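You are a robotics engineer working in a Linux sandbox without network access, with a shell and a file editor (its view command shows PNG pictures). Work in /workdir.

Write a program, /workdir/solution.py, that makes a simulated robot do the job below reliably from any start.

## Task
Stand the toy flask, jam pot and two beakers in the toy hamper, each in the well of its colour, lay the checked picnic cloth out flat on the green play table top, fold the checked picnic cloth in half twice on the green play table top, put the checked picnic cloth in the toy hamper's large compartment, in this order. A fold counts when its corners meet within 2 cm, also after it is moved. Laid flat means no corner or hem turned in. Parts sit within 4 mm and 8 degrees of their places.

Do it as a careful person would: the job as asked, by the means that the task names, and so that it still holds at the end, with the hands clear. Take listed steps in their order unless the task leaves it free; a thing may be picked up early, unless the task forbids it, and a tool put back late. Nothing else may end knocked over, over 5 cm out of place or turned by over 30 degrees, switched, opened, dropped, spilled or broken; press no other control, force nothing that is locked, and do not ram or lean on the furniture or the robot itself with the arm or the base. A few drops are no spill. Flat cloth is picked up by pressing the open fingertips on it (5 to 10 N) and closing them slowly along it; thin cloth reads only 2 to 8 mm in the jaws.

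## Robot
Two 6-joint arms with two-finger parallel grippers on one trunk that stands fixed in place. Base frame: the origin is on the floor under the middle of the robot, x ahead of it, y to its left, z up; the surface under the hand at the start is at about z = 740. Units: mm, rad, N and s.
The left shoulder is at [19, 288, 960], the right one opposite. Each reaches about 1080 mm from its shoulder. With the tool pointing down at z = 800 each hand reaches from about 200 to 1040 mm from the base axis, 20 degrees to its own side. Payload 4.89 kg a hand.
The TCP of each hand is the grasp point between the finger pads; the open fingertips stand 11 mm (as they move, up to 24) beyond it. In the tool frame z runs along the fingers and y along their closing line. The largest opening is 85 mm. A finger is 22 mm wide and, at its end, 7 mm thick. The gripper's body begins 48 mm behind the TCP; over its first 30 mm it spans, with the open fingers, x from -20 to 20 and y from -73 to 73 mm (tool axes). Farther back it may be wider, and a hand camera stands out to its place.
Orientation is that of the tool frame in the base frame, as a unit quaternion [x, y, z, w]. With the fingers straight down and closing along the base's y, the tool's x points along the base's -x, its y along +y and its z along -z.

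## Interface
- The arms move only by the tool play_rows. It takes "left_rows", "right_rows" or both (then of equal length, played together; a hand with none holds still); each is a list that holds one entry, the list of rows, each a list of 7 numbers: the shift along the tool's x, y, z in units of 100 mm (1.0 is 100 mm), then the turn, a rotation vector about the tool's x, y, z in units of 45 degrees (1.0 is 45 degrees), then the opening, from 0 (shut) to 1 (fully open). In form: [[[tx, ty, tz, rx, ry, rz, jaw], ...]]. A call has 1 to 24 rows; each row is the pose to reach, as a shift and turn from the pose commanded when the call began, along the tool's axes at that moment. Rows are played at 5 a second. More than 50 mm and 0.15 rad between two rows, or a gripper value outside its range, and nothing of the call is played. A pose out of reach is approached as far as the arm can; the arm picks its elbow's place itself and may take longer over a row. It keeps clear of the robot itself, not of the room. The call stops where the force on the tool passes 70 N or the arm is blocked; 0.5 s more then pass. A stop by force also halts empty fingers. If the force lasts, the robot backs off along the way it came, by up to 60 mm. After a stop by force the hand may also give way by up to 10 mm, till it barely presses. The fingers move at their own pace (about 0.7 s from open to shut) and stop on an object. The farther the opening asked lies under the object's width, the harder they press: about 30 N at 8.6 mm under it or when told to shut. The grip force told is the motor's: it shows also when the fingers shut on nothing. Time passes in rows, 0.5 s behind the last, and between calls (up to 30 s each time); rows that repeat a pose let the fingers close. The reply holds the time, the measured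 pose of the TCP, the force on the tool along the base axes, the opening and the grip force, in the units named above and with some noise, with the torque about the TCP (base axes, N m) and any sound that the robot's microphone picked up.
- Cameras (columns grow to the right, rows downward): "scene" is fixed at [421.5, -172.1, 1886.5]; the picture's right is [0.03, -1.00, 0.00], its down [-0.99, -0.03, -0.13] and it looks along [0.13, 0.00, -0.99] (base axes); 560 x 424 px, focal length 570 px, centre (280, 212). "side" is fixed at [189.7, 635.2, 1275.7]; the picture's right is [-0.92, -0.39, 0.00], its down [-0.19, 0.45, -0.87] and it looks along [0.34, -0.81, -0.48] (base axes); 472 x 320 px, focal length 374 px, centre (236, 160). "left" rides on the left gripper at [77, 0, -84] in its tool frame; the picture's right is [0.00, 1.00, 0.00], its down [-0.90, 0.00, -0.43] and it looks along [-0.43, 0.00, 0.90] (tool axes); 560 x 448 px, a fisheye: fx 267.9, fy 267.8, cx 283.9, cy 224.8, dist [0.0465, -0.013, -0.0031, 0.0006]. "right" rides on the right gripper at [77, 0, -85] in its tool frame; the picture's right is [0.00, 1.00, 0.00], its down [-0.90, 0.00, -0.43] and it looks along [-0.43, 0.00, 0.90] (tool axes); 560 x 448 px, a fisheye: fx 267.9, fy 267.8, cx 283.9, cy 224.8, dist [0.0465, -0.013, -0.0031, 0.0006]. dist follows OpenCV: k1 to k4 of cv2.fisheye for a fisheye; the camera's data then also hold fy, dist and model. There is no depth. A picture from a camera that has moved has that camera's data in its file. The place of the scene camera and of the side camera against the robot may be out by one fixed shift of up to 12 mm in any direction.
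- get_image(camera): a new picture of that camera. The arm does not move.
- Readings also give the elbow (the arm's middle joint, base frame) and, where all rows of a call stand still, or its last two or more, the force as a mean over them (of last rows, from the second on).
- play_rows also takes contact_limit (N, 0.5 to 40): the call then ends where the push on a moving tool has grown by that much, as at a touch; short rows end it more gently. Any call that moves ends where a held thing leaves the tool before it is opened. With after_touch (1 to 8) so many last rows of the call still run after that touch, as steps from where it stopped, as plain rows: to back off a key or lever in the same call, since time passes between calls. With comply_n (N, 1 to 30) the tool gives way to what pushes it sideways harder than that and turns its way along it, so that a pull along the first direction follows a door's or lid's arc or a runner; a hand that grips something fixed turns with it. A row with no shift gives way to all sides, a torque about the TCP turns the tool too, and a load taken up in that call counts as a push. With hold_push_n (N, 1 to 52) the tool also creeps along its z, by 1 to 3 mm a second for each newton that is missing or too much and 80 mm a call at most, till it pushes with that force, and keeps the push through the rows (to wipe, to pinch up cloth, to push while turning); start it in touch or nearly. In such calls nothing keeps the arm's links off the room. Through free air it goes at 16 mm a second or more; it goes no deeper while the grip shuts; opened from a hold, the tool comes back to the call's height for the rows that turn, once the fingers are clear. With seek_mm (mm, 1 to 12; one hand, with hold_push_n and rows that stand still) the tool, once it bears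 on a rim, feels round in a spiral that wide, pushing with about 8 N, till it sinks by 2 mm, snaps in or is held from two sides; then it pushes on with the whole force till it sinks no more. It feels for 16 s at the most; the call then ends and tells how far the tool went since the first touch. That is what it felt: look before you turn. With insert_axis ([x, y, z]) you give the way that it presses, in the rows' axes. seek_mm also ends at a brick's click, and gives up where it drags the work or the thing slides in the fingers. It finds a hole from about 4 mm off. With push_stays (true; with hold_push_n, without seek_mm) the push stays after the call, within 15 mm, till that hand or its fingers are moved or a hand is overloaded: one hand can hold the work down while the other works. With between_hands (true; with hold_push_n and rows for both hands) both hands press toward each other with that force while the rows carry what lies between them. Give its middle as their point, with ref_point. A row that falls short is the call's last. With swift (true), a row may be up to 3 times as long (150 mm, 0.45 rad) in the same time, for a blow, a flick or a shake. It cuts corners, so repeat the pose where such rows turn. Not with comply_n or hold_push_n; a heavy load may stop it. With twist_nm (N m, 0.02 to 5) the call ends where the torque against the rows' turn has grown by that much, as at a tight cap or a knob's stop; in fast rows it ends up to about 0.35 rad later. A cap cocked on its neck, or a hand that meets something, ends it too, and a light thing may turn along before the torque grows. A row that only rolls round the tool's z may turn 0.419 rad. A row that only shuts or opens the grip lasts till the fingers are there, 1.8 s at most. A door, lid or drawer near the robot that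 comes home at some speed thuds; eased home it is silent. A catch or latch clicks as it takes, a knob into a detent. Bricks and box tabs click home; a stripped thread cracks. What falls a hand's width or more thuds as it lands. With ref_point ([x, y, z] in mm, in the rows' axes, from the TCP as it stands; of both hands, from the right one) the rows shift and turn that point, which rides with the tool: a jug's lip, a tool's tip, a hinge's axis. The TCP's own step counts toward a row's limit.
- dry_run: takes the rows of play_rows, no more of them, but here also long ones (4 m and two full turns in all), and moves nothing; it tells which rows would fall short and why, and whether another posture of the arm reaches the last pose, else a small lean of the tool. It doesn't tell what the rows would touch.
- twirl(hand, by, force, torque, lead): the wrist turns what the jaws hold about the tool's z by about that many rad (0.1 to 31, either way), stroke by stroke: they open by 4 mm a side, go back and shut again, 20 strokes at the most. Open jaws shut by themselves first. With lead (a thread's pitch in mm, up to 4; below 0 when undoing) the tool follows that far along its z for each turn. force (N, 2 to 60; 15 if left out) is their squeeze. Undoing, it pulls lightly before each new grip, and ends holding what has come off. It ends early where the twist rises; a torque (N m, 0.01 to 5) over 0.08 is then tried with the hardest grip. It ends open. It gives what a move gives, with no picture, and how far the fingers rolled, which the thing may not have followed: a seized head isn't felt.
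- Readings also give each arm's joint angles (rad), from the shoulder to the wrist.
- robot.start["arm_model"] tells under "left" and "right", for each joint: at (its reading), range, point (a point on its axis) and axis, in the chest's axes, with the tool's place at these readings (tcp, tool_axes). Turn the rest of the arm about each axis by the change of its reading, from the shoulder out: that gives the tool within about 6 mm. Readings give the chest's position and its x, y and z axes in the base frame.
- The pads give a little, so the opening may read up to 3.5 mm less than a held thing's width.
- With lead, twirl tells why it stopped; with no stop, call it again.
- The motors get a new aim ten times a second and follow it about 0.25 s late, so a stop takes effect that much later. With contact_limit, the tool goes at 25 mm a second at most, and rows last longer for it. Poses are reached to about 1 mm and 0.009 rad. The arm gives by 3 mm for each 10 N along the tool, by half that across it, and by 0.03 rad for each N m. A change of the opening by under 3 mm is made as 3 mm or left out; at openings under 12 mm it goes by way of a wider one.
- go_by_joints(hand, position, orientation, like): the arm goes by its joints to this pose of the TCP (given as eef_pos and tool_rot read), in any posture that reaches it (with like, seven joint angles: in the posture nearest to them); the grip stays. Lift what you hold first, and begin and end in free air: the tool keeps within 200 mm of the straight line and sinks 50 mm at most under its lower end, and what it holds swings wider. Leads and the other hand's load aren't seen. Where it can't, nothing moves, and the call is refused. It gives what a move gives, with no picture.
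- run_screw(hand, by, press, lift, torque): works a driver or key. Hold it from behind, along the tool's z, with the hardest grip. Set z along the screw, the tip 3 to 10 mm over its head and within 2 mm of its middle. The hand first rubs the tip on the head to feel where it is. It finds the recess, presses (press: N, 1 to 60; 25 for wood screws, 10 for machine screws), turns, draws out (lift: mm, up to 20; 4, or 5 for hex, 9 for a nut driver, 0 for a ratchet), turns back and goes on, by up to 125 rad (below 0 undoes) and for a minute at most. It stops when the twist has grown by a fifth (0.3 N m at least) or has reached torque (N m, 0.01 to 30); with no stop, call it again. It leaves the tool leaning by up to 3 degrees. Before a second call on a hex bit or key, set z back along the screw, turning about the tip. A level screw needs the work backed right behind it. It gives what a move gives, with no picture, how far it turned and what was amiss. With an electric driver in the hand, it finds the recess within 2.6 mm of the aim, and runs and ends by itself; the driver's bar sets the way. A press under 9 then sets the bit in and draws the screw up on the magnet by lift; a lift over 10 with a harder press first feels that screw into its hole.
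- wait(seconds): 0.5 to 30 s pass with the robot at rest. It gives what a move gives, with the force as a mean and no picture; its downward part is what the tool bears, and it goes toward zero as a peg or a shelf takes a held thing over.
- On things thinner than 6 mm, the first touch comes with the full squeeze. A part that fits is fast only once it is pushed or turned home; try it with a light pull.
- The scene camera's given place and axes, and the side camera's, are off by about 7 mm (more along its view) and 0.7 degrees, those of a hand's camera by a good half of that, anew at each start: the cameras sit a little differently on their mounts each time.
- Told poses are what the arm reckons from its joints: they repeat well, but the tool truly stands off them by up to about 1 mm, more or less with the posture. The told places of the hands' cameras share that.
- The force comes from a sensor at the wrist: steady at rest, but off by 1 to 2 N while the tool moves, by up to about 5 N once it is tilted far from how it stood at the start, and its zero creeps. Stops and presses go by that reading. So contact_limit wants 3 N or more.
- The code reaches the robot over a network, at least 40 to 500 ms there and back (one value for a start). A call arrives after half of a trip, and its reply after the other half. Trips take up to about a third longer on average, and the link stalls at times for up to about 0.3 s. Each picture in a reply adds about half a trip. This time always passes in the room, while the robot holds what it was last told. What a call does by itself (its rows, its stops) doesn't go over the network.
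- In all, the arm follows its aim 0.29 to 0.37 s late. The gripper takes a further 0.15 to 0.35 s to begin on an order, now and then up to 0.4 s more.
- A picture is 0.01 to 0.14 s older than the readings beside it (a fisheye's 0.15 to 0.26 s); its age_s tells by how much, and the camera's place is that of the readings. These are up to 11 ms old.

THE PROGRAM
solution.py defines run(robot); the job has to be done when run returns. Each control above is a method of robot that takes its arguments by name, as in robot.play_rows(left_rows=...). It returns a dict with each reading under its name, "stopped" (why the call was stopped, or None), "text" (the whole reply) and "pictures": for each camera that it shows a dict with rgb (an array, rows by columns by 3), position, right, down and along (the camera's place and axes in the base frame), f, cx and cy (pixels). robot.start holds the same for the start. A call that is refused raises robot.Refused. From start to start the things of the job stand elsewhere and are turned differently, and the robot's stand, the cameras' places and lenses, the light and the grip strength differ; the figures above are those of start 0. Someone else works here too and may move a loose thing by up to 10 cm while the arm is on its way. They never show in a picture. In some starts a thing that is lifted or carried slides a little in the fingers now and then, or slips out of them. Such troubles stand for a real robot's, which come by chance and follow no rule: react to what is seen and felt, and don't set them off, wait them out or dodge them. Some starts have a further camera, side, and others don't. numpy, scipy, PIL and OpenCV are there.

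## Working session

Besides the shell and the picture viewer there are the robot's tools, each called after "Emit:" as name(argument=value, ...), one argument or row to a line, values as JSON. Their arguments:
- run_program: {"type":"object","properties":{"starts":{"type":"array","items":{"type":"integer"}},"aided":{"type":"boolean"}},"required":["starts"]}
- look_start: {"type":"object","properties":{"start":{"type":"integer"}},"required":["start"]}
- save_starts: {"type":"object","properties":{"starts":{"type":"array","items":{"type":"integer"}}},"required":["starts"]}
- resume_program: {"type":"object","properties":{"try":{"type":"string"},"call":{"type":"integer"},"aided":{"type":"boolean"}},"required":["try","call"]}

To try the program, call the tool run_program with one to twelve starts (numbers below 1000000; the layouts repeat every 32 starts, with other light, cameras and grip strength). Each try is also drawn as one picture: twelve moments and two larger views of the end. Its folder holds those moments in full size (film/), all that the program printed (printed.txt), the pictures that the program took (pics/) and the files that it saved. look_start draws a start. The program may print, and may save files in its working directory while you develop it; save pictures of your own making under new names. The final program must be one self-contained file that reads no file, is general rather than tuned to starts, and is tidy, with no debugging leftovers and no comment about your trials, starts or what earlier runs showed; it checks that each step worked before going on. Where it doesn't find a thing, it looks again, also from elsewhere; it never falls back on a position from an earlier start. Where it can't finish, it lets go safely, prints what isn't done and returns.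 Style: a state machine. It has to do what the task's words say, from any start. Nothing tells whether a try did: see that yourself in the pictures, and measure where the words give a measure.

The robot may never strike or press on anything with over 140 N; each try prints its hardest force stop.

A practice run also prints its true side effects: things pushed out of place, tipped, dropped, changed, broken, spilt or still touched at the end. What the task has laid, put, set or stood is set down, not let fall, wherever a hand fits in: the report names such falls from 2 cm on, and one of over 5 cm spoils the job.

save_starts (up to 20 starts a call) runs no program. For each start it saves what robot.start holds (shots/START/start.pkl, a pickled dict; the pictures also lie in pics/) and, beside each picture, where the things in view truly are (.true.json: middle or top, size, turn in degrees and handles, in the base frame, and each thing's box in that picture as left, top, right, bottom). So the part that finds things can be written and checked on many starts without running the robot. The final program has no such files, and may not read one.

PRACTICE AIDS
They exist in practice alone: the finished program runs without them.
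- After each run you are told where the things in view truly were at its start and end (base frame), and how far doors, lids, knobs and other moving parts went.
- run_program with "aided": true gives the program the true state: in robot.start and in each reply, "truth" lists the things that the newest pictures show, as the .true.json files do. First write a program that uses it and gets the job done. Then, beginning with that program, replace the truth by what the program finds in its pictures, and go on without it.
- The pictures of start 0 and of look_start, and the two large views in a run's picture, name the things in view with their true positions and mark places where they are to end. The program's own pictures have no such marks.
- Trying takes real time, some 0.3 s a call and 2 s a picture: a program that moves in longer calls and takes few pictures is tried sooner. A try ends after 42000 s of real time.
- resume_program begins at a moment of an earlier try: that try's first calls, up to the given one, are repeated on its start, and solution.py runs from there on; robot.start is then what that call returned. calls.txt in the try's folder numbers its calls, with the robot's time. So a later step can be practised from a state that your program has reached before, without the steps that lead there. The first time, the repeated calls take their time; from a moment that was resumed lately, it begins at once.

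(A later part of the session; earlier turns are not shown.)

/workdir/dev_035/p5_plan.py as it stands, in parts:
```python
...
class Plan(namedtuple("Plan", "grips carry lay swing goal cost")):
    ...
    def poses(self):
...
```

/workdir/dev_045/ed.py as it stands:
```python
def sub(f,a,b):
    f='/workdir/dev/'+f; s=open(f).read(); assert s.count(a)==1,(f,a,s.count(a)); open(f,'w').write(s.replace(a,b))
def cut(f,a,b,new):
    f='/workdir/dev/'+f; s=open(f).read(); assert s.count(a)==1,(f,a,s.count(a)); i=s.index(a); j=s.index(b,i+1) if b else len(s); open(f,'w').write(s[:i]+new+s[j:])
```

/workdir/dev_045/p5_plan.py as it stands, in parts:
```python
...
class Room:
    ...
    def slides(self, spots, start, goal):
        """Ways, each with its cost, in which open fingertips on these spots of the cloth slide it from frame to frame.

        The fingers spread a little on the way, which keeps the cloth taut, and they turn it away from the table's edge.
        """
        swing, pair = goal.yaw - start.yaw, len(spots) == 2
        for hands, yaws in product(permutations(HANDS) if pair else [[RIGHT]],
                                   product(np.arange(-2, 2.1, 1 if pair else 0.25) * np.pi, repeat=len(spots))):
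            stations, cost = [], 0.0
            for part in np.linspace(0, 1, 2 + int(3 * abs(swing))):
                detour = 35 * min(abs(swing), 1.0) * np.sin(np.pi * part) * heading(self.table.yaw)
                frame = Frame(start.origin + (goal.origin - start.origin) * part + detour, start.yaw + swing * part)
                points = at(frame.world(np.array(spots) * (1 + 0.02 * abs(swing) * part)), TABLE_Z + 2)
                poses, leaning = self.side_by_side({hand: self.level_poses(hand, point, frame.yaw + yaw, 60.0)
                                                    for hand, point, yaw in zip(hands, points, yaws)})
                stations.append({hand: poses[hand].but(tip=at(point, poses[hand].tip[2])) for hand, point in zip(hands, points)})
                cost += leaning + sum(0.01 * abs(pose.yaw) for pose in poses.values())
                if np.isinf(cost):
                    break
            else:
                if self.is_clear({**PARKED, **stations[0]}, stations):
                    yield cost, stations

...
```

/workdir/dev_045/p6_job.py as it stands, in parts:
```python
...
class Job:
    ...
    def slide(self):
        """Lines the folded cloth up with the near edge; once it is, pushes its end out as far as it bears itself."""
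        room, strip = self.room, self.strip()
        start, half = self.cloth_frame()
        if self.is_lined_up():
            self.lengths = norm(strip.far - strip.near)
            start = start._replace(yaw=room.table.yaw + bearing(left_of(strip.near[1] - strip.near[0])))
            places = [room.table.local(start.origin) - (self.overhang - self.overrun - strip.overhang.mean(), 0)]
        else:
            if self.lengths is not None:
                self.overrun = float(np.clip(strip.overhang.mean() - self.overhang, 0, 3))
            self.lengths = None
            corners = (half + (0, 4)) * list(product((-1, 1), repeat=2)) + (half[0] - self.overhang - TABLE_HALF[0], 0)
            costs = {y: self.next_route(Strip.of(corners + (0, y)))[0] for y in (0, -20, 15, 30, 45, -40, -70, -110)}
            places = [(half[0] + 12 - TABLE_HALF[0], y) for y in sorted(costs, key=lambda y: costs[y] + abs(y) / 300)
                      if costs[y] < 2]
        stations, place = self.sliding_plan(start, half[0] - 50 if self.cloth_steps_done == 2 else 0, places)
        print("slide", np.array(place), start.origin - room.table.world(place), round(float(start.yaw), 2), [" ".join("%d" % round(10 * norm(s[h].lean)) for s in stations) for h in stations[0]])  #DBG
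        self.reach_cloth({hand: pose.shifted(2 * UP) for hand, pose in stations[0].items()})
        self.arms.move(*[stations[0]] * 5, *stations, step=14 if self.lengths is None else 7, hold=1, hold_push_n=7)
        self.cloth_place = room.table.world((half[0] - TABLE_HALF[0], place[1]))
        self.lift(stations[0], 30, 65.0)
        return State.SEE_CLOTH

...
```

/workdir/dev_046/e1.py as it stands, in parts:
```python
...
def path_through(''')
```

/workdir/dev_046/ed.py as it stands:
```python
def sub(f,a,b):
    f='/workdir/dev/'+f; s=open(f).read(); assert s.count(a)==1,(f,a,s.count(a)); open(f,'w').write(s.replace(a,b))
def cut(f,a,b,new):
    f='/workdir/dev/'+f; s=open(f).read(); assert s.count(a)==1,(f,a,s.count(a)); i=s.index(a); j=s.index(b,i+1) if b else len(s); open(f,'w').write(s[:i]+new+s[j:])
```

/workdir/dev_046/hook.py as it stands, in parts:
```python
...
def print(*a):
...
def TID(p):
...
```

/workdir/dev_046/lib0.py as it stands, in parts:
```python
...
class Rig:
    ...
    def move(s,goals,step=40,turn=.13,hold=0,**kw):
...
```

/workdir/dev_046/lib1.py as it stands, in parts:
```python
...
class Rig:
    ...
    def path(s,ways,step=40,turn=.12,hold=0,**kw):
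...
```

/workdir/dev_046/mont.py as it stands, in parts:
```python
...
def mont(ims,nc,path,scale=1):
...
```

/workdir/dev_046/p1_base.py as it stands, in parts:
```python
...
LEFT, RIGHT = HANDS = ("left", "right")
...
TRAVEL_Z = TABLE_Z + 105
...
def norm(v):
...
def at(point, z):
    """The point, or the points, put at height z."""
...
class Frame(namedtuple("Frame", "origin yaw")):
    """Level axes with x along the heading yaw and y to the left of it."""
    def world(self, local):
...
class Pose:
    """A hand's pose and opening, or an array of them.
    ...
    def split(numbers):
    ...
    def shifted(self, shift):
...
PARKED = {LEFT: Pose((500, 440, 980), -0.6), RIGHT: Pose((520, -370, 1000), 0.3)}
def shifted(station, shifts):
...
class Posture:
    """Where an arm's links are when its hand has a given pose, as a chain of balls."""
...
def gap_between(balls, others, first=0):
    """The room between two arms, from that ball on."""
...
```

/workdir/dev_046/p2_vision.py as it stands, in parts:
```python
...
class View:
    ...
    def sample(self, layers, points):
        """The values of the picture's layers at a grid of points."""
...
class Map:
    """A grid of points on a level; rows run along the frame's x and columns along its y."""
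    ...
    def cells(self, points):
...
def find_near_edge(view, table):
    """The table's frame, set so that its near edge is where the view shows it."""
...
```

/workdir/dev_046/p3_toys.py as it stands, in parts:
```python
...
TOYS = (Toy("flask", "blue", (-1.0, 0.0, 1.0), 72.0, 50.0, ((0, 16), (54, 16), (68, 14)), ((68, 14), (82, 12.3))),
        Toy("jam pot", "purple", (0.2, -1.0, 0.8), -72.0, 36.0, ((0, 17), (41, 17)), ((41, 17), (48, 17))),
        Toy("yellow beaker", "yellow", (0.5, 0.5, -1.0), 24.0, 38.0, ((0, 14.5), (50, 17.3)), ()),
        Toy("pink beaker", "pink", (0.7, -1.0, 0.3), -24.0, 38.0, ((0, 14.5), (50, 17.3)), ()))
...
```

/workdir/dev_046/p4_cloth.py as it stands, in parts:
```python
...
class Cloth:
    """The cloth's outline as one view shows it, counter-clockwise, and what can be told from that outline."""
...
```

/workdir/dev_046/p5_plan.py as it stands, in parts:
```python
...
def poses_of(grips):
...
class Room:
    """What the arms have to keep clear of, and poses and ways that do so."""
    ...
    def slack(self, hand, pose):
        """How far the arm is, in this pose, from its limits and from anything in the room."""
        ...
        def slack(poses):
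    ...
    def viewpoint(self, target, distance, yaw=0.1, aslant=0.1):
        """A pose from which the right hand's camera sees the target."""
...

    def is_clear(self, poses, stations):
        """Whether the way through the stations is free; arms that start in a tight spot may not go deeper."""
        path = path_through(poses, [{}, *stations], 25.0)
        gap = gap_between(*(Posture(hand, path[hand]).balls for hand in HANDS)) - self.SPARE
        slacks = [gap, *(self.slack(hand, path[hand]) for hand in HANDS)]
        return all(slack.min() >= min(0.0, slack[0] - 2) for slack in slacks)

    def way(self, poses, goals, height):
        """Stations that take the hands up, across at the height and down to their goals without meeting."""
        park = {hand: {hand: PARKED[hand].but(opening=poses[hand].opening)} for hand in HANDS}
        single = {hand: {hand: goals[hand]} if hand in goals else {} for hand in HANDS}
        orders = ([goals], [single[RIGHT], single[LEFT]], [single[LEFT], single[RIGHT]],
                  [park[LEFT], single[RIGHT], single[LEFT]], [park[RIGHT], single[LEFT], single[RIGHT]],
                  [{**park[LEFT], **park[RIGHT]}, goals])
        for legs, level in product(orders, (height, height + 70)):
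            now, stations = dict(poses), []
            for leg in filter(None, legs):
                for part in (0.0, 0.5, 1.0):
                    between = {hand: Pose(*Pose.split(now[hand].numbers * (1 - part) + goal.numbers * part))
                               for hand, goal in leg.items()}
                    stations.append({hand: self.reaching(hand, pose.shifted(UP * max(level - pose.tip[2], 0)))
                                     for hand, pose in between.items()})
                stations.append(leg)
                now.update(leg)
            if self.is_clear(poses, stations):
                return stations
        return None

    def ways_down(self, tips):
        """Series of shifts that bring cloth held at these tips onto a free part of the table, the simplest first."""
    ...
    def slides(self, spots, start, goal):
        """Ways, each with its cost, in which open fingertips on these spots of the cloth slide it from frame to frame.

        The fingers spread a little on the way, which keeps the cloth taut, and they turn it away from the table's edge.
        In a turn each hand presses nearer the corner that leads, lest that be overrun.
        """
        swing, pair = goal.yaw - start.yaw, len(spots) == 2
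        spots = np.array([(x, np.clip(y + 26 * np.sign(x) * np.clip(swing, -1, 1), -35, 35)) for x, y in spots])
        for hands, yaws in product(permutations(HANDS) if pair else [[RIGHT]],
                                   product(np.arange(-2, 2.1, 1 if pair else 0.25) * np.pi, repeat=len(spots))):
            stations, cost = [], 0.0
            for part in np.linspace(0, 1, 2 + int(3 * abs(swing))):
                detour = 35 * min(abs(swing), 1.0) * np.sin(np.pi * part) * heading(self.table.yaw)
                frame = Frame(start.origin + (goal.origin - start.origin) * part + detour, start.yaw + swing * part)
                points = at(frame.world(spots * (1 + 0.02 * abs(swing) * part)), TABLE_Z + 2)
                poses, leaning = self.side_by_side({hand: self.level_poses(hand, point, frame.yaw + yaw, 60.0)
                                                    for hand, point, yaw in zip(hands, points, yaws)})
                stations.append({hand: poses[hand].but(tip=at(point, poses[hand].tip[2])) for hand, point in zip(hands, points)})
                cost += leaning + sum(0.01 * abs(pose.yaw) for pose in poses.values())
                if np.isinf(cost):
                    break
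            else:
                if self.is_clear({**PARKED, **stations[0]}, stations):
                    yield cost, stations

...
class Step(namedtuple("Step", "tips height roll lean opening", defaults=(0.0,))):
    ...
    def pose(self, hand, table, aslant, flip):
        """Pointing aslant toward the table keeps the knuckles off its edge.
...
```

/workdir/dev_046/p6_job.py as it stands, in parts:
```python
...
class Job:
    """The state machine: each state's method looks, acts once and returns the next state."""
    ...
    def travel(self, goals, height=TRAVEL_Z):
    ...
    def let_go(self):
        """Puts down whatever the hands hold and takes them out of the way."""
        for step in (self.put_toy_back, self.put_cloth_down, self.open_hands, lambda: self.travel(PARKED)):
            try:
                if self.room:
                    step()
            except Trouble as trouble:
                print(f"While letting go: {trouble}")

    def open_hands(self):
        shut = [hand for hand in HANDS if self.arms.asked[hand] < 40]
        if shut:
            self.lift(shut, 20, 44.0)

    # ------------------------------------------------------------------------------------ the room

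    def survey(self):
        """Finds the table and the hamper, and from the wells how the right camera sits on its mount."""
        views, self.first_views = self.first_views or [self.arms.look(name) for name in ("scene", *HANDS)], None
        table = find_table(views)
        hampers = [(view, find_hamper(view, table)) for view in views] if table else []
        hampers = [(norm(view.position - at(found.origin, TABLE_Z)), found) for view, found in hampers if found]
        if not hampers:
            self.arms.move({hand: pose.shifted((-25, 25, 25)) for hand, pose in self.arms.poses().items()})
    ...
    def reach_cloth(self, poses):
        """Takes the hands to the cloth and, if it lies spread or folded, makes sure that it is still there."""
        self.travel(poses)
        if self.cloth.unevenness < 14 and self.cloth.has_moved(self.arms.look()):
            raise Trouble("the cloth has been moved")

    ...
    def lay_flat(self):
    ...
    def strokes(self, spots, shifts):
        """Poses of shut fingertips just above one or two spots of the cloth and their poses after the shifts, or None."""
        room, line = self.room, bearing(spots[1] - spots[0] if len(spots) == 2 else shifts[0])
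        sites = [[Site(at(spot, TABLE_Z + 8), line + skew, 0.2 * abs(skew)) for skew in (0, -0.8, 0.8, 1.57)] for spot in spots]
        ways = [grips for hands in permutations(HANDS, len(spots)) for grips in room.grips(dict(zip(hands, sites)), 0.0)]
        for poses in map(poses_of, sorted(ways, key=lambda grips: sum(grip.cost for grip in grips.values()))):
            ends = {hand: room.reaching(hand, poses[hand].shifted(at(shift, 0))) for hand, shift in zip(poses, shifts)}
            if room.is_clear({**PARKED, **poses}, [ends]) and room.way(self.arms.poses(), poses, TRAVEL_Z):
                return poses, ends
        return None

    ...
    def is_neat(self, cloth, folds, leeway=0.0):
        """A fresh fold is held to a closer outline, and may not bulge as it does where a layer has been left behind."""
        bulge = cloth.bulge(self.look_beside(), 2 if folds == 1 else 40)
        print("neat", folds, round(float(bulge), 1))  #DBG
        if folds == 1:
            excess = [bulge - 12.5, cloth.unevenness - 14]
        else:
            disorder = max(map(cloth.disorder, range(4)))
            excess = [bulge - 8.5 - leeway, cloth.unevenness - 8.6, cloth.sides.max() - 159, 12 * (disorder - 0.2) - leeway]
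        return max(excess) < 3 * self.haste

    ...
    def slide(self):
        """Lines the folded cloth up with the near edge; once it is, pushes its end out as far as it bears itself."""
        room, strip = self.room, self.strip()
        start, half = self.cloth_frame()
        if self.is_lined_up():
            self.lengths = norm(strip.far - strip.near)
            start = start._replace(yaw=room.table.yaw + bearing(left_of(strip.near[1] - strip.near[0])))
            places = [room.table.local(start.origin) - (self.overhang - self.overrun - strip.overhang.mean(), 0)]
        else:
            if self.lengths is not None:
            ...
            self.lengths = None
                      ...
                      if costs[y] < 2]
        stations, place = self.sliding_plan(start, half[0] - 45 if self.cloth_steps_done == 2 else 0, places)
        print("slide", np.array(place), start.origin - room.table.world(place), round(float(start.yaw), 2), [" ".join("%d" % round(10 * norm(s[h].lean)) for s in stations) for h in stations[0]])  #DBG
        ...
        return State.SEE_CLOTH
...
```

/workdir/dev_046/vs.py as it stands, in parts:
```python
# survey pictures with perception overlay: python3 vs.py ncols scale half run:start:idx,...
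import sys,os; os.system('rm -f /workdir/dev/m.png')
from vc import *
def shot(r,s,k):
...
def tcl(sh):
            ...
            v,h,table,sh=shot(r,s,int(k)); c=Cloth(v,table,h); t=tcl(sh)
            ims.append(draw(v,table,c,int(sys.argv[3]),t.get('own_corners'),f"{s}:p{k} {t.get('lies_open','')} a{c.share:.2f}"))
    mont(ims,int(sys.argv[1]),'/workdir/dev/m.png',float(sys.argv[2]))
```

```bash
cd /workdir/dev; for x in 041_start48 040_start70 045_start255 041_start98 040_start73 041_start142; do echo $x $(grep -E "\]  +(shut|down) " ../runs/$x/log.txt | sed -E 's/.*\] +(shut|down) (\[[^]]*\]).*/\1\2/' | tr '\n' ' '); done; echo; grep -hE "\]  +down " ../runs/04[3456]_start*/log.txt | sed -E 's/.*down \[([^]]*)\].*/\1/' | tr '\n' '|'; echo; tail -n 7 ../runs/046_start252/calls.txt | cut -c1-400; ls ../runs/046_start252
```

```text
041_start48 shut[1.8, 2.1] down[1.8, 2.1]
040_start70 shut[2.0, 3.2] down[2.0, 2.0]
045_start255 shut[2.5, 1.5] down[2.1, 1.5] shut[6.5, 6.5] down[3.6, 4.0]
041_start98 shut[1.6, 1.6] down[1.6, 1.6] shut[0.0, 1.9] shut[1.6, 1.9] down[1.6, 1.9]
040_start73 shut[1.9, 3.7] down[1.5, 1.9] shut[4.8, 4.1] down[1.5, 3.0]
041_start142 shut[2.0, 1.6] down[1.2, 1.6] shut[4.4, 1.6] down[4.0, 1.2] shut[1.6, 2.0] down[1.6, 2.0] shut[3.6, 11.2] shut[3.6, 4.4] down[2.8, 3.6]

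2.1, 2.1|2.5, 2.2|2.9, 5.8|2.7, 2.4|3.6, 4.8|2.4, 2.4|2.0, 2.0|3.2, 4.4|2.1, 2.1|2.3, 4.0|1.6, 2.0|2.0, 2.0|2.5, 2.1|4.0, 3.6|2.1, 2.4|5.1, 3.6|2.4, 2.8|2.0, 2.0|4.8, 4.0|2.0, 1.5|2.0, 2.0|3.2, 3.6|2.0, 1.7|2.0, 2.0|2.9, 3.2|2.0, 2.0|4.3, 2.6|2.0, 2.0|2.8, 4.4|1.9, 2.6|6.1, 3.8|2.1, 1.7|2.7, 6.1|1.7, 1.7|3.1, 2.9|2.4, 1.9|3.1, 4.0|1.9, 1.9|3.7, 3.7|2.0, 2.4|4.4, 3.2|2.1, 2.1|3.1, 4.0|2.0, 2.0|2.8, 4.8|2.0, 2.0|2.7, 3.7|2.0, 1.7|4.3, 3.5|1.7, 2.0|4.1, 3.1|2.1, 1.5|3.6, 4.0|1.5, 1.5|2.4, 3.5|2.1, 2.1|2.7, 6.9|2.0, 2.0|4.3, 2.3|2.0, 2.0|3.2, 3.2|2.0, 2.0|2.9, 4.1|1.9, 1.9|5.8, 4.8|1.9, 1.9|2.8, 5.9|2.4, 2.0|3.2, 4.8|2.1, 2.1|2.1, 2.1|2.9, 5.5|
201 564.5 s get_image
202 570.8 s play_rows
203 571.2 s get_image
204 575.4 s play_rows
205 577.9 s play_rows
206 579.9 s play_rows
207 582.6 s play_rows
calls.txt
film
film.png
log.txt
pics
printed.txt
shots.pkl
solution.py
```

```bash
cd /workdir/dev; cat > n1.py <<'E'
import re,glob,numpy as np
R=[]
for f in sorted(glob.glob('/workdir/runs/04[013456]_start*/log.txt')):
    L=open(f).read().split('\n'); tag=f.split('/')[3][1:].replace('_start',':')
    def S(l,k):
        C=np.array(re.findall(r'(-?\d+),(-?\d+),(-?\d+)',l),float); D=np.linalg.norm(C[:,None]-C,axis=-1)
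        return D.max() if k==2 else min(max(D[0,1],D[2,3]),max(D[0,3],D[1,2]))
    for i,l in enumerate(L):
        if ' neat 1' in l:
            see=[m for m in L[:i] if ' SEE ' in m][-1]; out='rej'; f2=0
            for m in L[i:]:
                if '== LAY' in m or '== SMOOTH' in m: break
                if '== SLIDE' in m: out='slid'
                if '] up ' in m: f2=1
                if f2 and ' SEE ' in m: out='S2=%d'%S(m,2); break
            R.append((float(l.split()[-1]),tag,'S1=%d'%S(see,1),'top'+see.split('top ')[1].split()[0],out))
for r in sorted(R)[::-1][:26]: print(*r)
print(len(R))
E
python3 n1.py; python3 - <<'E'
import json,glob
for f in sorted(glob.glob('/workdir/runs/046_start252/pics/*.json'))[-1:]: print(f,open(f).read()[:700])
E
tail -n 5 ../runs/046_start252/printed.txt
```

```text
39.0 46:169 S1=5 top20 rej
20.0 46:248 S1=12 top24 rej
15.0 44:152 S1=9 top18 rej
15.0 43:175 S1=17 top17 rej
15.0 41:67 S1=17 top18 rej
14.0 46:130 S1=18 top20 rej
14.0 46:130 S1=11 top15 rej
14.0 43:130 S1=28 top22 rej
14.0 43:120 S1=19 top22 rej
13.0 45:234 S1=17 top15 rej
13.0 44:160 S1=13 top16 S2=19
13.0 43:101 S1=8 top16 rej
13.0 41:48 S1=15 top14 rej
13.0 40:70 S1=15 top17 S2=147
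12.0 44:160 S1=12 top14 S2=30
12.0 43:97 S1=13 top16 S2=13
12.0 43:140 S1=4 top15 slid
12.0 43:130 S1=5 top13 slid
12.0 41:64 S1=17 top18 S2=19
12.0 40:66 S1=11 top15 slid
11.0 45:271 S1=7 top14 S2=15
11.0 45:252 S1=19 top13 S2=20
11.0 45:248 S1=20 top18 S2=24
11.0 41:88 S1=5 top15 S2=6
10.0 46:239 S1=7 top19 S2=10
10.0 46:172 S1=9 top13 slid
83
/workdir/runs/046_start252/pics/245_right.json {"position": [568.1, -222.3, 1178.3], "right": [-0.1015, 0.9948, -0.0017], "down": [0.8981, 0.0924, 0.4298], "along": [0.4278, 0.0421, -0.9029], "f": 267.9, "cx": 283.9, "cy": 224.8, "fy": 267.8, "dist": [0.0465, -0.013, -0.0031, 0.0006], "model": "fisheye", "age_s": 0.169}
```

View /workdir/runs/046_start252/film.png

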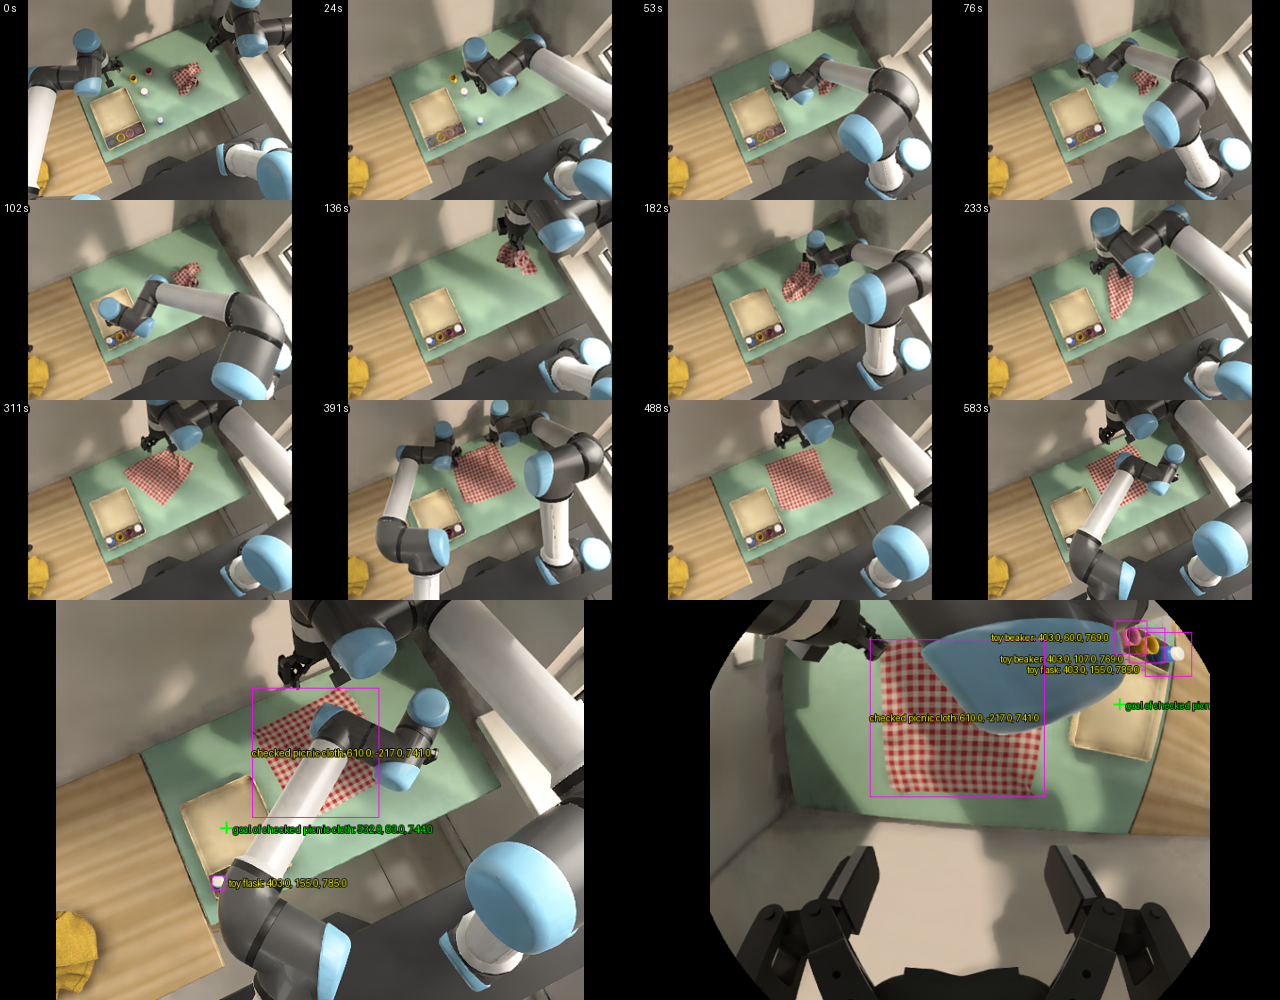

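```bash
cd /workdir/dev; grep -A3 "CHOSE \[(0" ../runs/046_start130/log.txt | head -4 | cut -c1-260; cat > me.py <<'E'
import sys; sys.argv=sys.argv[:1]
from vs import *
exec(open('p5_plan.py').read()); exec(open('p6_job.py').read()); TID=lambda p:'?'
def state(r,s,k):
    v,h,table,sh=shot(r,s,k); table=find_near_edge(v,table); j=Job.__new__(Job); j.room=Room(table,h); j.room.stood=list(TOYS); j.cloth=Cloth(v,table,h)
    j.tried=[]; j.shares=[]; j.visits=Counter(); P={LEFT:PARKED[LEFT],RIGHT:j.room.viewpoint(at(j.cloth.centre,740),440)}
    return j,P
if __name__=='__main__':
  for r,s,k in (('046','130',39),('046','252',38)):
    j,P=state(r,s,k)
    class Stop(Exception): pass
    def pinch(grips,*a): j.g=grips; raise Stop
    j.pinch=pinch
    try: j.lay_flat()
    except Stop: pass
    st=j.room.way(P,poses_of(j.g),TRAVEL_Z); path=path_through(P,st,42.); print(len(st),{h:g.pose.numbers.round(1).tolist() for h,g in j.g.items()})
    A,B=(Posture(h,path[h]).balls for h in HANDS); D=norm(A[:,:,None]-B[:,None])-Posture.RADII[:,None]-Posture.RADII
    for i,d in enumerate(D): 
        if d.min()<45: print(i+1,int(d.min()),np.unravel_index(d.argmin(),d.shape),path[LEFT].numbers[i].round(1).tolist(),path[RIGHT].numbers[i].round(1).tolist())
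E
python3 me.py 2>&1 | sed 's/np.int64//g; s/np.float64//g' | cut -c1-240
```

```text
[131 p39 308s] CHOSE [(0, 88, 1.0), (3, 88, 1.0)] d 290 merit 3.1 cost 0.9 swing -2.2 lead 0 out [-91, 90] of [(0, 1.0), (3, 1.0)]
[133 p39 320s]   ! 46.5 46.5 ['left hand out of reach, approached as far as the arm can: row 12 (row 12: the arm would meet the other arm; sh']
[133 p39 320s] While trying to lay the cloth out flat: the left hand fell short of its pose
[136 p40 328s] SEE 482,-196,6 671,-380,1 726,-272,1 715,-23,2 open 0.82 top 23 share 0.86 True [292. 293. 292. 293.] unev 80.0
CHOSE [('?', 89, (1.0)), ('?', 88, (1.0))] d 290 merit 3.1 cost 0.9 swing -2.2 lead 0 out [-91, 89] of [('?', (1.0)), ('?', (1.0)), ('?', (0.2)), ('?', (0.0)), ('?', (0.0))]
8 {'right': [692.7, -48.8, 746.1, 2.2, -0.1, 0.1, 46.0], 'left': [521.7, -188.2, 746.1, -0.9, 0.1, -0.1, 46.0]}
35 36 ((9), (13)) [516.3, -31.2, 854.0, -0.9, 0.0, -0.1, 46.0] [692.7, -48.8, 746.1, 2.2, -0.1, 0.1, 46.0]
36 16 ((9), (13)) [517.7, -70.4, 851.8, -0.9, 0.0, -0.1, 46.0] [692.7, -48.8, 746.1, 2.2, -0.1, 0.1, 46.0]
37 8 ((9), (13)) [519.0, -109.7, 849.5, -0.9, 0.1, -0.1, 46.0] [692.7, -48.8, 746.1, 2.2, -0.1, 0.1, 46.0]
38 13 ((9), (13)) [520.4, -149.0, 847.3, -0.9, 0.1, -0.1, 46.0] [692.7, -48.8, 746.1, 2.2, -0.1, 0.1, 46.0]
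39 14 ((11), (17)) [521.7, -188.2, 845.0, -0.9, 0.1, -0.1, 46.0] [692.7, -48.8, 746.1, 2.2, -0.1, 0.1, 46.0]
40 13 ((11), (16)) [521.7, -188.2, 812.0, -0.9, 0.1, -0.1, 46.0] [692.7, -48.8, 746.1, 2.2, -0.1, 0.1, 46.0]
41 16 ((11), (16)) [521.7, -188.2, 779.1, -0.9, 0.1, -0.1, 46.0] [692.7, -48.8, 746.1, 2.2, -0.1, 0.1, 46.0]
42 21 ((11), (13)) [521.7, -188.2, 746.1, -0.9, 0.1, -0.1, 46.0] [692.7, -48.8, 746.1, 2.2, -0.1, 0.1, 46.0]
CHOSE [('?', 91, (1.0)), ('?', 81, (0.6))] d 288 merit 2.1 cost 1.3 swing -2.0 lead 0 out [-109, 93] of [('?', (1.0)), ('?', (0.2)), ('?', (0.6)), ('?', (0.0))]
8 {'right': [688.7, -58.5, 746.1, 1.6, 0.0, -0.1, 46.0], 'left': [495.7, -150.0, 746.1, -1.1, 0.0, -0.1, 46.0]}
31 34 ((9), (13)) [496.7, -2.5, 854.0, -1.0, 0.0, -0.1, 46.0] [688.7, -58.5, 746.1, 1.6, 0.0, -0.1, 46.0]
32 17 ((9), (13)) [496.5, -39.4, 851.8, -1.0, 0.0, -0.1, 46.0] [688.7, -58.5, 746.1, 1.6, 0.0, -0.1, 46.0]
33 10 ((9), (13)) [496.2, -76.2, 849.5, -1.1, 0.0, -0.1, 46.0] [688.7, -58.5, 746.1, 1.6, 0.0, -0.1, 46.0]
34 15 ((9), (13)) [495.9, -113.1, 847.3, -1.1, 0.0, -0.1, 46.0] [688.7, -58.5, 746.1, 1.6, 0.0, -0.1, 46.0]
35 28 ((11), (17)) [495.7, -150.0, 845.0, -1.1, 0.0, -0.1, 46.0] [688.7, -58.5, 746.1, 1.6, 0.0, -0.1, 46.0]
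36 26 ((10), (13)) [495.7, -150.0, 812.0, -1.1, 0.0, -0.1, 46.0] [688.7, -58.5, 746.1, 1.6, 0.0, -0.1, 46.0]
37 23 ((11), (13)) [495.7, -150.0, 779.1, -1.1, 0.0, -0.1, 46.0] [688.7, -58.5, 746.1, 1.6, 0.0, -0.1, 46.0]
38 20 ((11), (13)) [495.7, -150.0, 746.1, -1.1, 0.0, -0.1, 46.0] [688.7, -58.5, 746.1, 1.6, 0.0, -0.1, 46.0]
```

```bash
cd /workdir/dev; cat > v2.py <<'E'
import sys; A=sys.argv[1:]; sys.argv=sys.argv[:1]
from vs import *
ims=[]
for a in A:
    r,s,ks=a.split(':')
    for k in ks.split(','):
        v,h,table,sh=shot(r,s,int(k)); c=Cloth(v,table,h); t=tcl(sh); half=165
        g=Map(Frame(c.centre,0.),(half,half),1.,742); im=np.clip(v.sample([v.rgb],g.points)[0],0,255).astype(np.uint8)[::-1,::-1].copy()
        for p in t.get('own_corners',[]):
            q=tuple(int(round(x)) for x in (2*half-g.cells(p))[::-1]); cv2.circle(im,q,3,(0,0,255),1); cv2.putText(im,'%d'%(p[2]-740),(q[0]+4,q[1]+4),0,.4,(0,0,255),1)
        cv2.putText(im,a.split(':')[1]+':'+k,(4,14),0,.5,(255,255,0),1); ims.append(im)
mont(ims,4,'/workdir/dev/m.png',1.)
E
python3 v2.py 046:172:64,67 046:101:45,48 046:255:42,45 046:160:79,88; for s in 172 101 255; do grep -E "\] slide" ../runs/046_start$s/log.txt | head -1 | cut -c1-150; done; sed -n '/p79 /,/END/p' ../runs/046_start160/log.txt | cut -c1-200
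```

```text
[235 p65 568s] slide [-87.8 -20. ] [-43.2  -6.2] 1.56 ['0 0 0 0 0 0', '0 0 0 0 0 1']
[153 p46 337s] slide [-90.5   0. ] [-53. -12.] -1.57 ['0 0 0 0 1 1', '0 0 0 0 0 1']
[142 p43 293s] slide [-89.6   0. ] [ 43.4 -25.1] -1.56 ['0 0 0 0 0 0', '0 0 0 0 1 1']
[282 p79 699s] SEE 542,-116,3 531,-111,1 536,-111,1 539,-115,7 open 0.25 top 10 share 0.25 True [151. 135. 149. 141.] unev 3.1
[282 p79 699s] disorder [0.01, 0.04, 0.03, 0.01]
[282 p79 699s] SPREAD 12 True
[282 p79 699s] edge [ 424.1 -185.1] overhang [27.2 27.2] [144.3 148.5]
[282 p79 699s] == PACK
[284 p80 703s] in well flask 0.8 0.87
[284 p80 703s] in well jam pot 2.0 0.7
[284 p80 703s] in well yellow beaker 1.0 0.73
[284 p80 703s] in well pink beaker 1.1 0.77
[284 p80 703s] hamper [[0.0, -0.8], [-0.9, -1.7], [-0.9, -0.2], [-1.1, -0.3]]
[284 p80 703s] slant [(0.9, 0.2, 0.2), (0.8, 0.1, -0.1)]
[288 p81 713s] felt left True x 430.4 off 1.0 [0.6, -0.6, -1.1]
[290 p81 716s] felt right True x 428.1 off 1.6 [1.0, -0.3, 0.9]
[294 p83 721s]   under [62.0, 62.4] 542,-116,3 531,-111,1 536,-111,1 540,-115,7 open 0.25 top 11
[297 p85 725s]   shut [4.3, 5.5] 540,-117,4 529,-112,2 535,-112,1 537,-116,7 open 0.25 top 18
[302 p87 740s]   down [4.3, 2.3] 704,146,11 690,162,6 692,165,5 697,150,11 open 0.25 top 34
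[304 p87 745s] == CHECK
[306 p88 748s] in well flask 0.8 0.86
[306 p88 748s] in well jam pot 1.6 0.71
[306 p88 748s] in well yellow beaker 0.2 0.73
[306 p88 748s] in well pink beaker 0.4 0.76
[306 p88 748s] hamper [[0.6, -0.5], [0.0, -1.6], [-0.2, -0.0], [-0.4, -0.1]]
[306 p88 748s] END 703,146,11 690,162,6 692,165,5 697,150,11 open 0.28 top 22 [0.84, 0.72, 0.73, 0.76] share 0.26 [141. 156. 147. 144.] unev 11.7 [-2.5 -0.4]
```

View /workdir/dev/m.png

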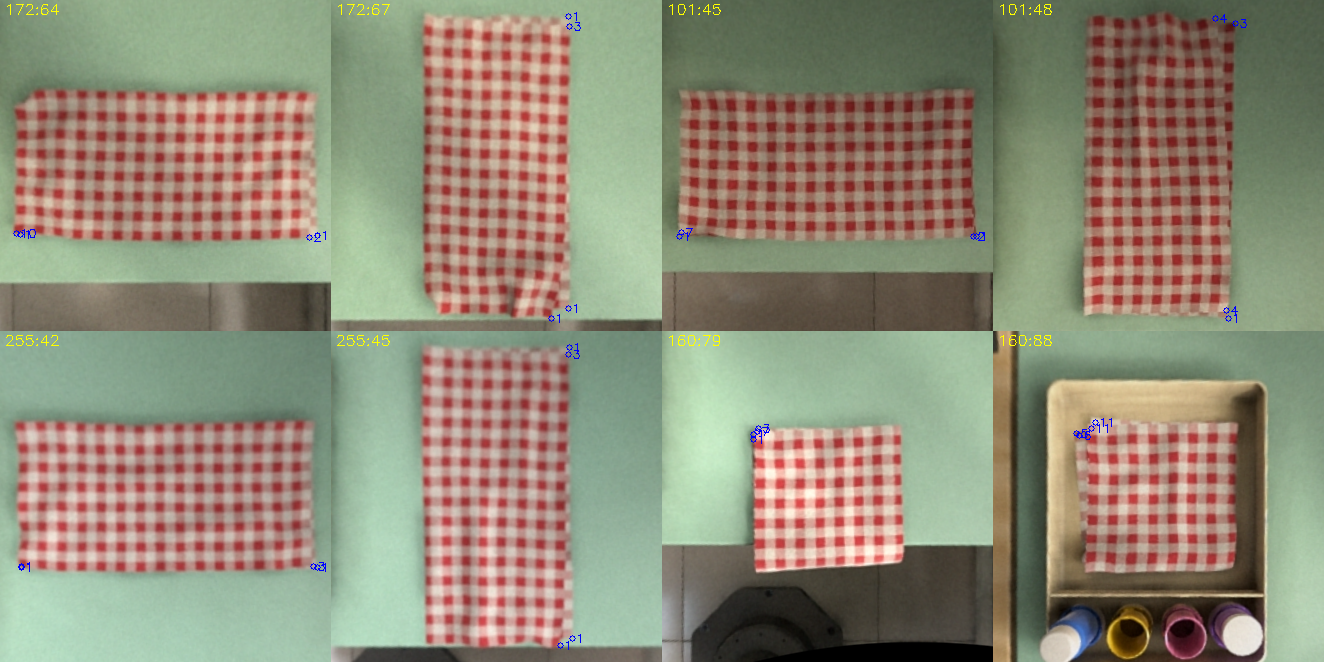

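```bash
cd /workdir/dev; cat > ed11.py <<'E'
from ed import *
f='p5_plan.py'
sub(f,'''        In a turn each hand presses nearer the corner that leads, lest that be overrun.
''','')
sub(f,'''        spots = np.array([(x, np.clip(y + 26 * np.sign(x) * np.clip(swing, -1, 1), -35, 35)) for x, y in spots])
''','')
sub(f,"frame.world(spots * (1 + 0.02","frame.world(np.array(spots) * (1 + 0.02")
cut(f,'''    def is_clear(self, poses, stations):''','''    def way(self''','''    def gaps_along(self, poses, stations):
        """The room between the arms along the way through the stations, or None if that way isn't free.

        Arms that start in a tight spot may not go deeper.
        """
        path = path_through(poses, [{}, *stations], 25.0)
        gaps = gap_between(*(Posture(hand, path[hand]).balls for hand in HANDS))
        slacks = [gaps - self.SPARE, *(self.slack(hand, path[hand]) for hand in HANDS)]
        return gaps if all(slack.min() >= min(0.0, slack[0] - 2) for slack in slacks) else None

    def is_clear(self, poses, stations):
        return self.gaps_along(poses, stations) is not None

''')
sub(f,'''        """Stations that take the hands up, across at the height and down to their goals without meeting."""''','''        """Stations that take the hands up, across at the height and down to their goals, well apart if they can be."""''')
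sub(f,'''                  [{**park[LEFT], **park[RIGHT]}, goals])
''','''                  [{**park[LEFT], **park[RIGHT]}, goals])
        best, widest = None, -np.inf
''')
sub(f,'''            if self.is_clear(poses, stations):
                return stations
        return None

''','''            gaps = self.gaps_along(poses, stations)
            if gaps is not None and gaps.min() > widest + 2:
                best, widest = stations, gaps.min()
                if widest > min(gaps[0], gaps[-1], 26) - 3:
                    break
        return best

    def way_apart(self, poses):
        """The short move of one hand that leaves the most room, for arms that bar each other's way."""
        def room_after(station):
            gaps = self.gaps_along(poses, [station])
            slacks = [min(self.slack(hand, pose), 30) for hand, pose in {**poses, **station}.items()]
            return -np.inf if gaps is None else gaps[-1] + 3 * sum(slacks)

        shifts = list(product((0, -70, 70), (0, -70, 70), (0, 50)))
        return max(({hand: poses[hand].shifted(shift)} for hand, shift in product(HANDS, shifts)), key=room_after)

''')
f='p6_job.py'
sub(f,"half[0] - 45 if self.cloth_steps_done == 2","half[0] - 50 if self.cloth_steps_done == 2")
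sub(f,"self.open_hands, lambda: self.travel(PARKED)):","self.open_hands, self.park):")
sub(f,'''    # ------------------------------------------------------------------------------------ the room
''','''    def park(self):
        for _ in range(4):
            if not self.room.way(self.arms.poses(), PARKED, TRAVEL_Z):
                self.arms.move(self.room.way_apart(self.arms.poses()))
        self.travel(PARKED)

    # ------------------------------------------------------------------------------------ the room
''')
sub(f,'''        self.travel(poses)
        if self.cloth.unevenness''','''        self.travel({**PARKED, **poses})
        if self.cloth.unevenness''')
sub(f,"room.way(self.arms.poses(), poses, TRAVEL_Z):\n                return poses, ends","room.way(self.arms.poses(), {**PARKED, **poses}, TRAVEL_Z):\n                return poses, ends")
sub(f,"excess = [bulge - 8.5 - leeway, cloth.unevenness - 8.6,","excess = [2 * (bulge - 8.7 - leeway), cloth.unevenness - 8.6,")
E
python3 ed11.py; cat > me2.py <<'E'
from me import *
j,P=state('046','252',53); room=j.room
for yaw in (-2.6,-2.2,-.7,.9,2.4):
    Q={LEFT:Pose((487,-369,781),yaw,(0,0),0.),RIGHT:P[RIGHT]}; out=[]
    for i in range(5):
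        t=time.time(); w=room.way(Q,PARKED,TRAVEL_Z); out.append((int(room.gaps_along(Q,[])[0]),w is not None))
        if w: break
        Q={**Q,**room.way_apart(Q)}
    print(yaw,out,round(time.time()-t,2))
E
python3 me2.py; python3 me.py 2>&1 | sed 's/np.int64//g; s/np.float64//g' | cut -c1-150 | grep -v CHOSE
```

```text
-2.6 [(49, False), (104, True)] 0.01
-2.2 [(49, False), (104, True)] 0.01
-0.7 [(49, False), (104, True)] 0.01
0.9 [(49, False), (104, True)] 0.01
2.4 [(49, False), (129, False), (158, False), (167, True)] 0.01
8 {'right': [692.7, -48.8, 746.1, 2.2, -0.1, 0.1, 46.0], 'left': [521.7, -188.2, 746.1, -0.9, 0.1, -0.1, 46.0]}
40 39 ((11), (13)) [521.7, -188.2, 746.1, -0.9, 0.1, -0.1, 46.0] [692.7, -48.8, 812.0, 2.2, -0.1, 0.1, 46.0]
41 26 ((11), (13)) [521.7, -188.2, 746.1, -0.9, 0.1, -0.1, 46.0] [692.7, -48.8, 779.1, 2.2, -0.1, 0.1, 46.0]
42 21 ((11), (13)) [521.7, -188.2, 746.1, -0.9, 0.1, -0.1, 46.0] [692.7, -48.8, 746.1, 2.2, -0.1, 0.1, 46.0]
8 {'right': [688.7, -58.5, 746.1, 1.6, 0.0, -0.1, 46.0], 'left': [495.7, -150.0, 746.1, -1.1, 0.0, -0.1, 46.0]}
36 38 ((11), (13)) [495.7, -150.0, 746.1, -1.1, 0.0, -0.1, 46.0] [688.7, -58.5, 812.0, 1.6, 0.0, -0.1, 46.0]
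37 25 ((11), (13)) [495.7, -150.0, 746.1, -1.1, 0.0, -0.1, 46.0] [688.7, -58.5, 779.1, 1.6, 0.0, -0.1, 46.0]
38 20 ((11), (13)) [495.7, -150.0, 746.1, -1.1, 0.0, -0.1, 46.0] [688.7, -58.5, 746.1, 1.6, 0.0, -0.1, 46.0]
```

```bash
cd /workdir; ls dev; cat dev/b.sh; wc -l dev/p*.py dev/hook.py
```

```text
L.sh
_e.py
_rs.py
a1.py
a10.py
a11.py
a12.py
a13.py
a14.py
a15.py
a2.py
a3.py
a4.py
a5.py
a6.py
a7.py
a8.py
a9.py
b.sh
bl.py
ch.py
cl.png
col.py
crop.py
cw.py
dr.py
dry.py
dz.py
e.py
e1.py
e2.py
e3.py
e4.py
e5.py
ear.py
ed.py
ed10.py
ed11.py
ed12.py
ed13.py
ed14.py
ed15.py
ed2.py
ed3.py
ed4.py
ed5.py
ed6.py
ed7.py
ed8.py
ed9.py
f1.py
f2.py
f3.py
f4.py
f5.py
f6.py
f7.py
f8.py
fake.py
fe.py
fe2.py
fe3.py
fit1.py
fit2.py
flat.py
geo.py
h1.py
h10.py
h11.py
h2.py
h3.py
h4.py
h5.py
h6.py
h7.py
h8.py
h9.py
held.py
hems.py
hems2.py
hf.py
hf1.py
hl.py
hm.py
hook.py
hv.py
lc.sh
ld.py
lg.py
lib0.py
lib1.py
lim.py
ls1.py
lz.py
m2.png
me.py
me2.py
mont.py
mp.py
n1.py
nb.py
ob.py
old
p1_base.py
p2_vision.py
p3_toys.py
p4_cloth.py
p5_plan.py
p6_job.py
pk.py
pp.py
pz.py
r0.py
r1.py
r2.py
r3.py
r4.py
rs.py
sc0.png
sc1.png
sim.py
simx.py
st.py
sum.py
t1.py
t10.py
t11.py
t12.py
t13.py
t2.py
tr.py
tx.py
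v2.py
vc.py
vs.py
why.py
x1.py
x10.py
x11.py
x12.py
x13.py
x2.py
x3.py
x4.py
x5.py
x9.py
zc.py
zp.py
cd /workdir/dev; cat p1_base.py p2_vision.py p3_toys.py p4_cloth.py p5_plan.py p6_job.py $1 hook.py > ../solution.py; python3 -m py_compile ../solution.py
   309 dev/p1_base.py
   134 dev/p2_vision.py
   182 dev/p3_toys.py
   210 dev/p4_cloth.py
   483 dev/p5_plan.py
   943 dev/p6_job.py
    15 dev/pk.py
    11 dev/pp.py
    13 dev/pz.py
    48 dev/hook.py
  2348 total
```

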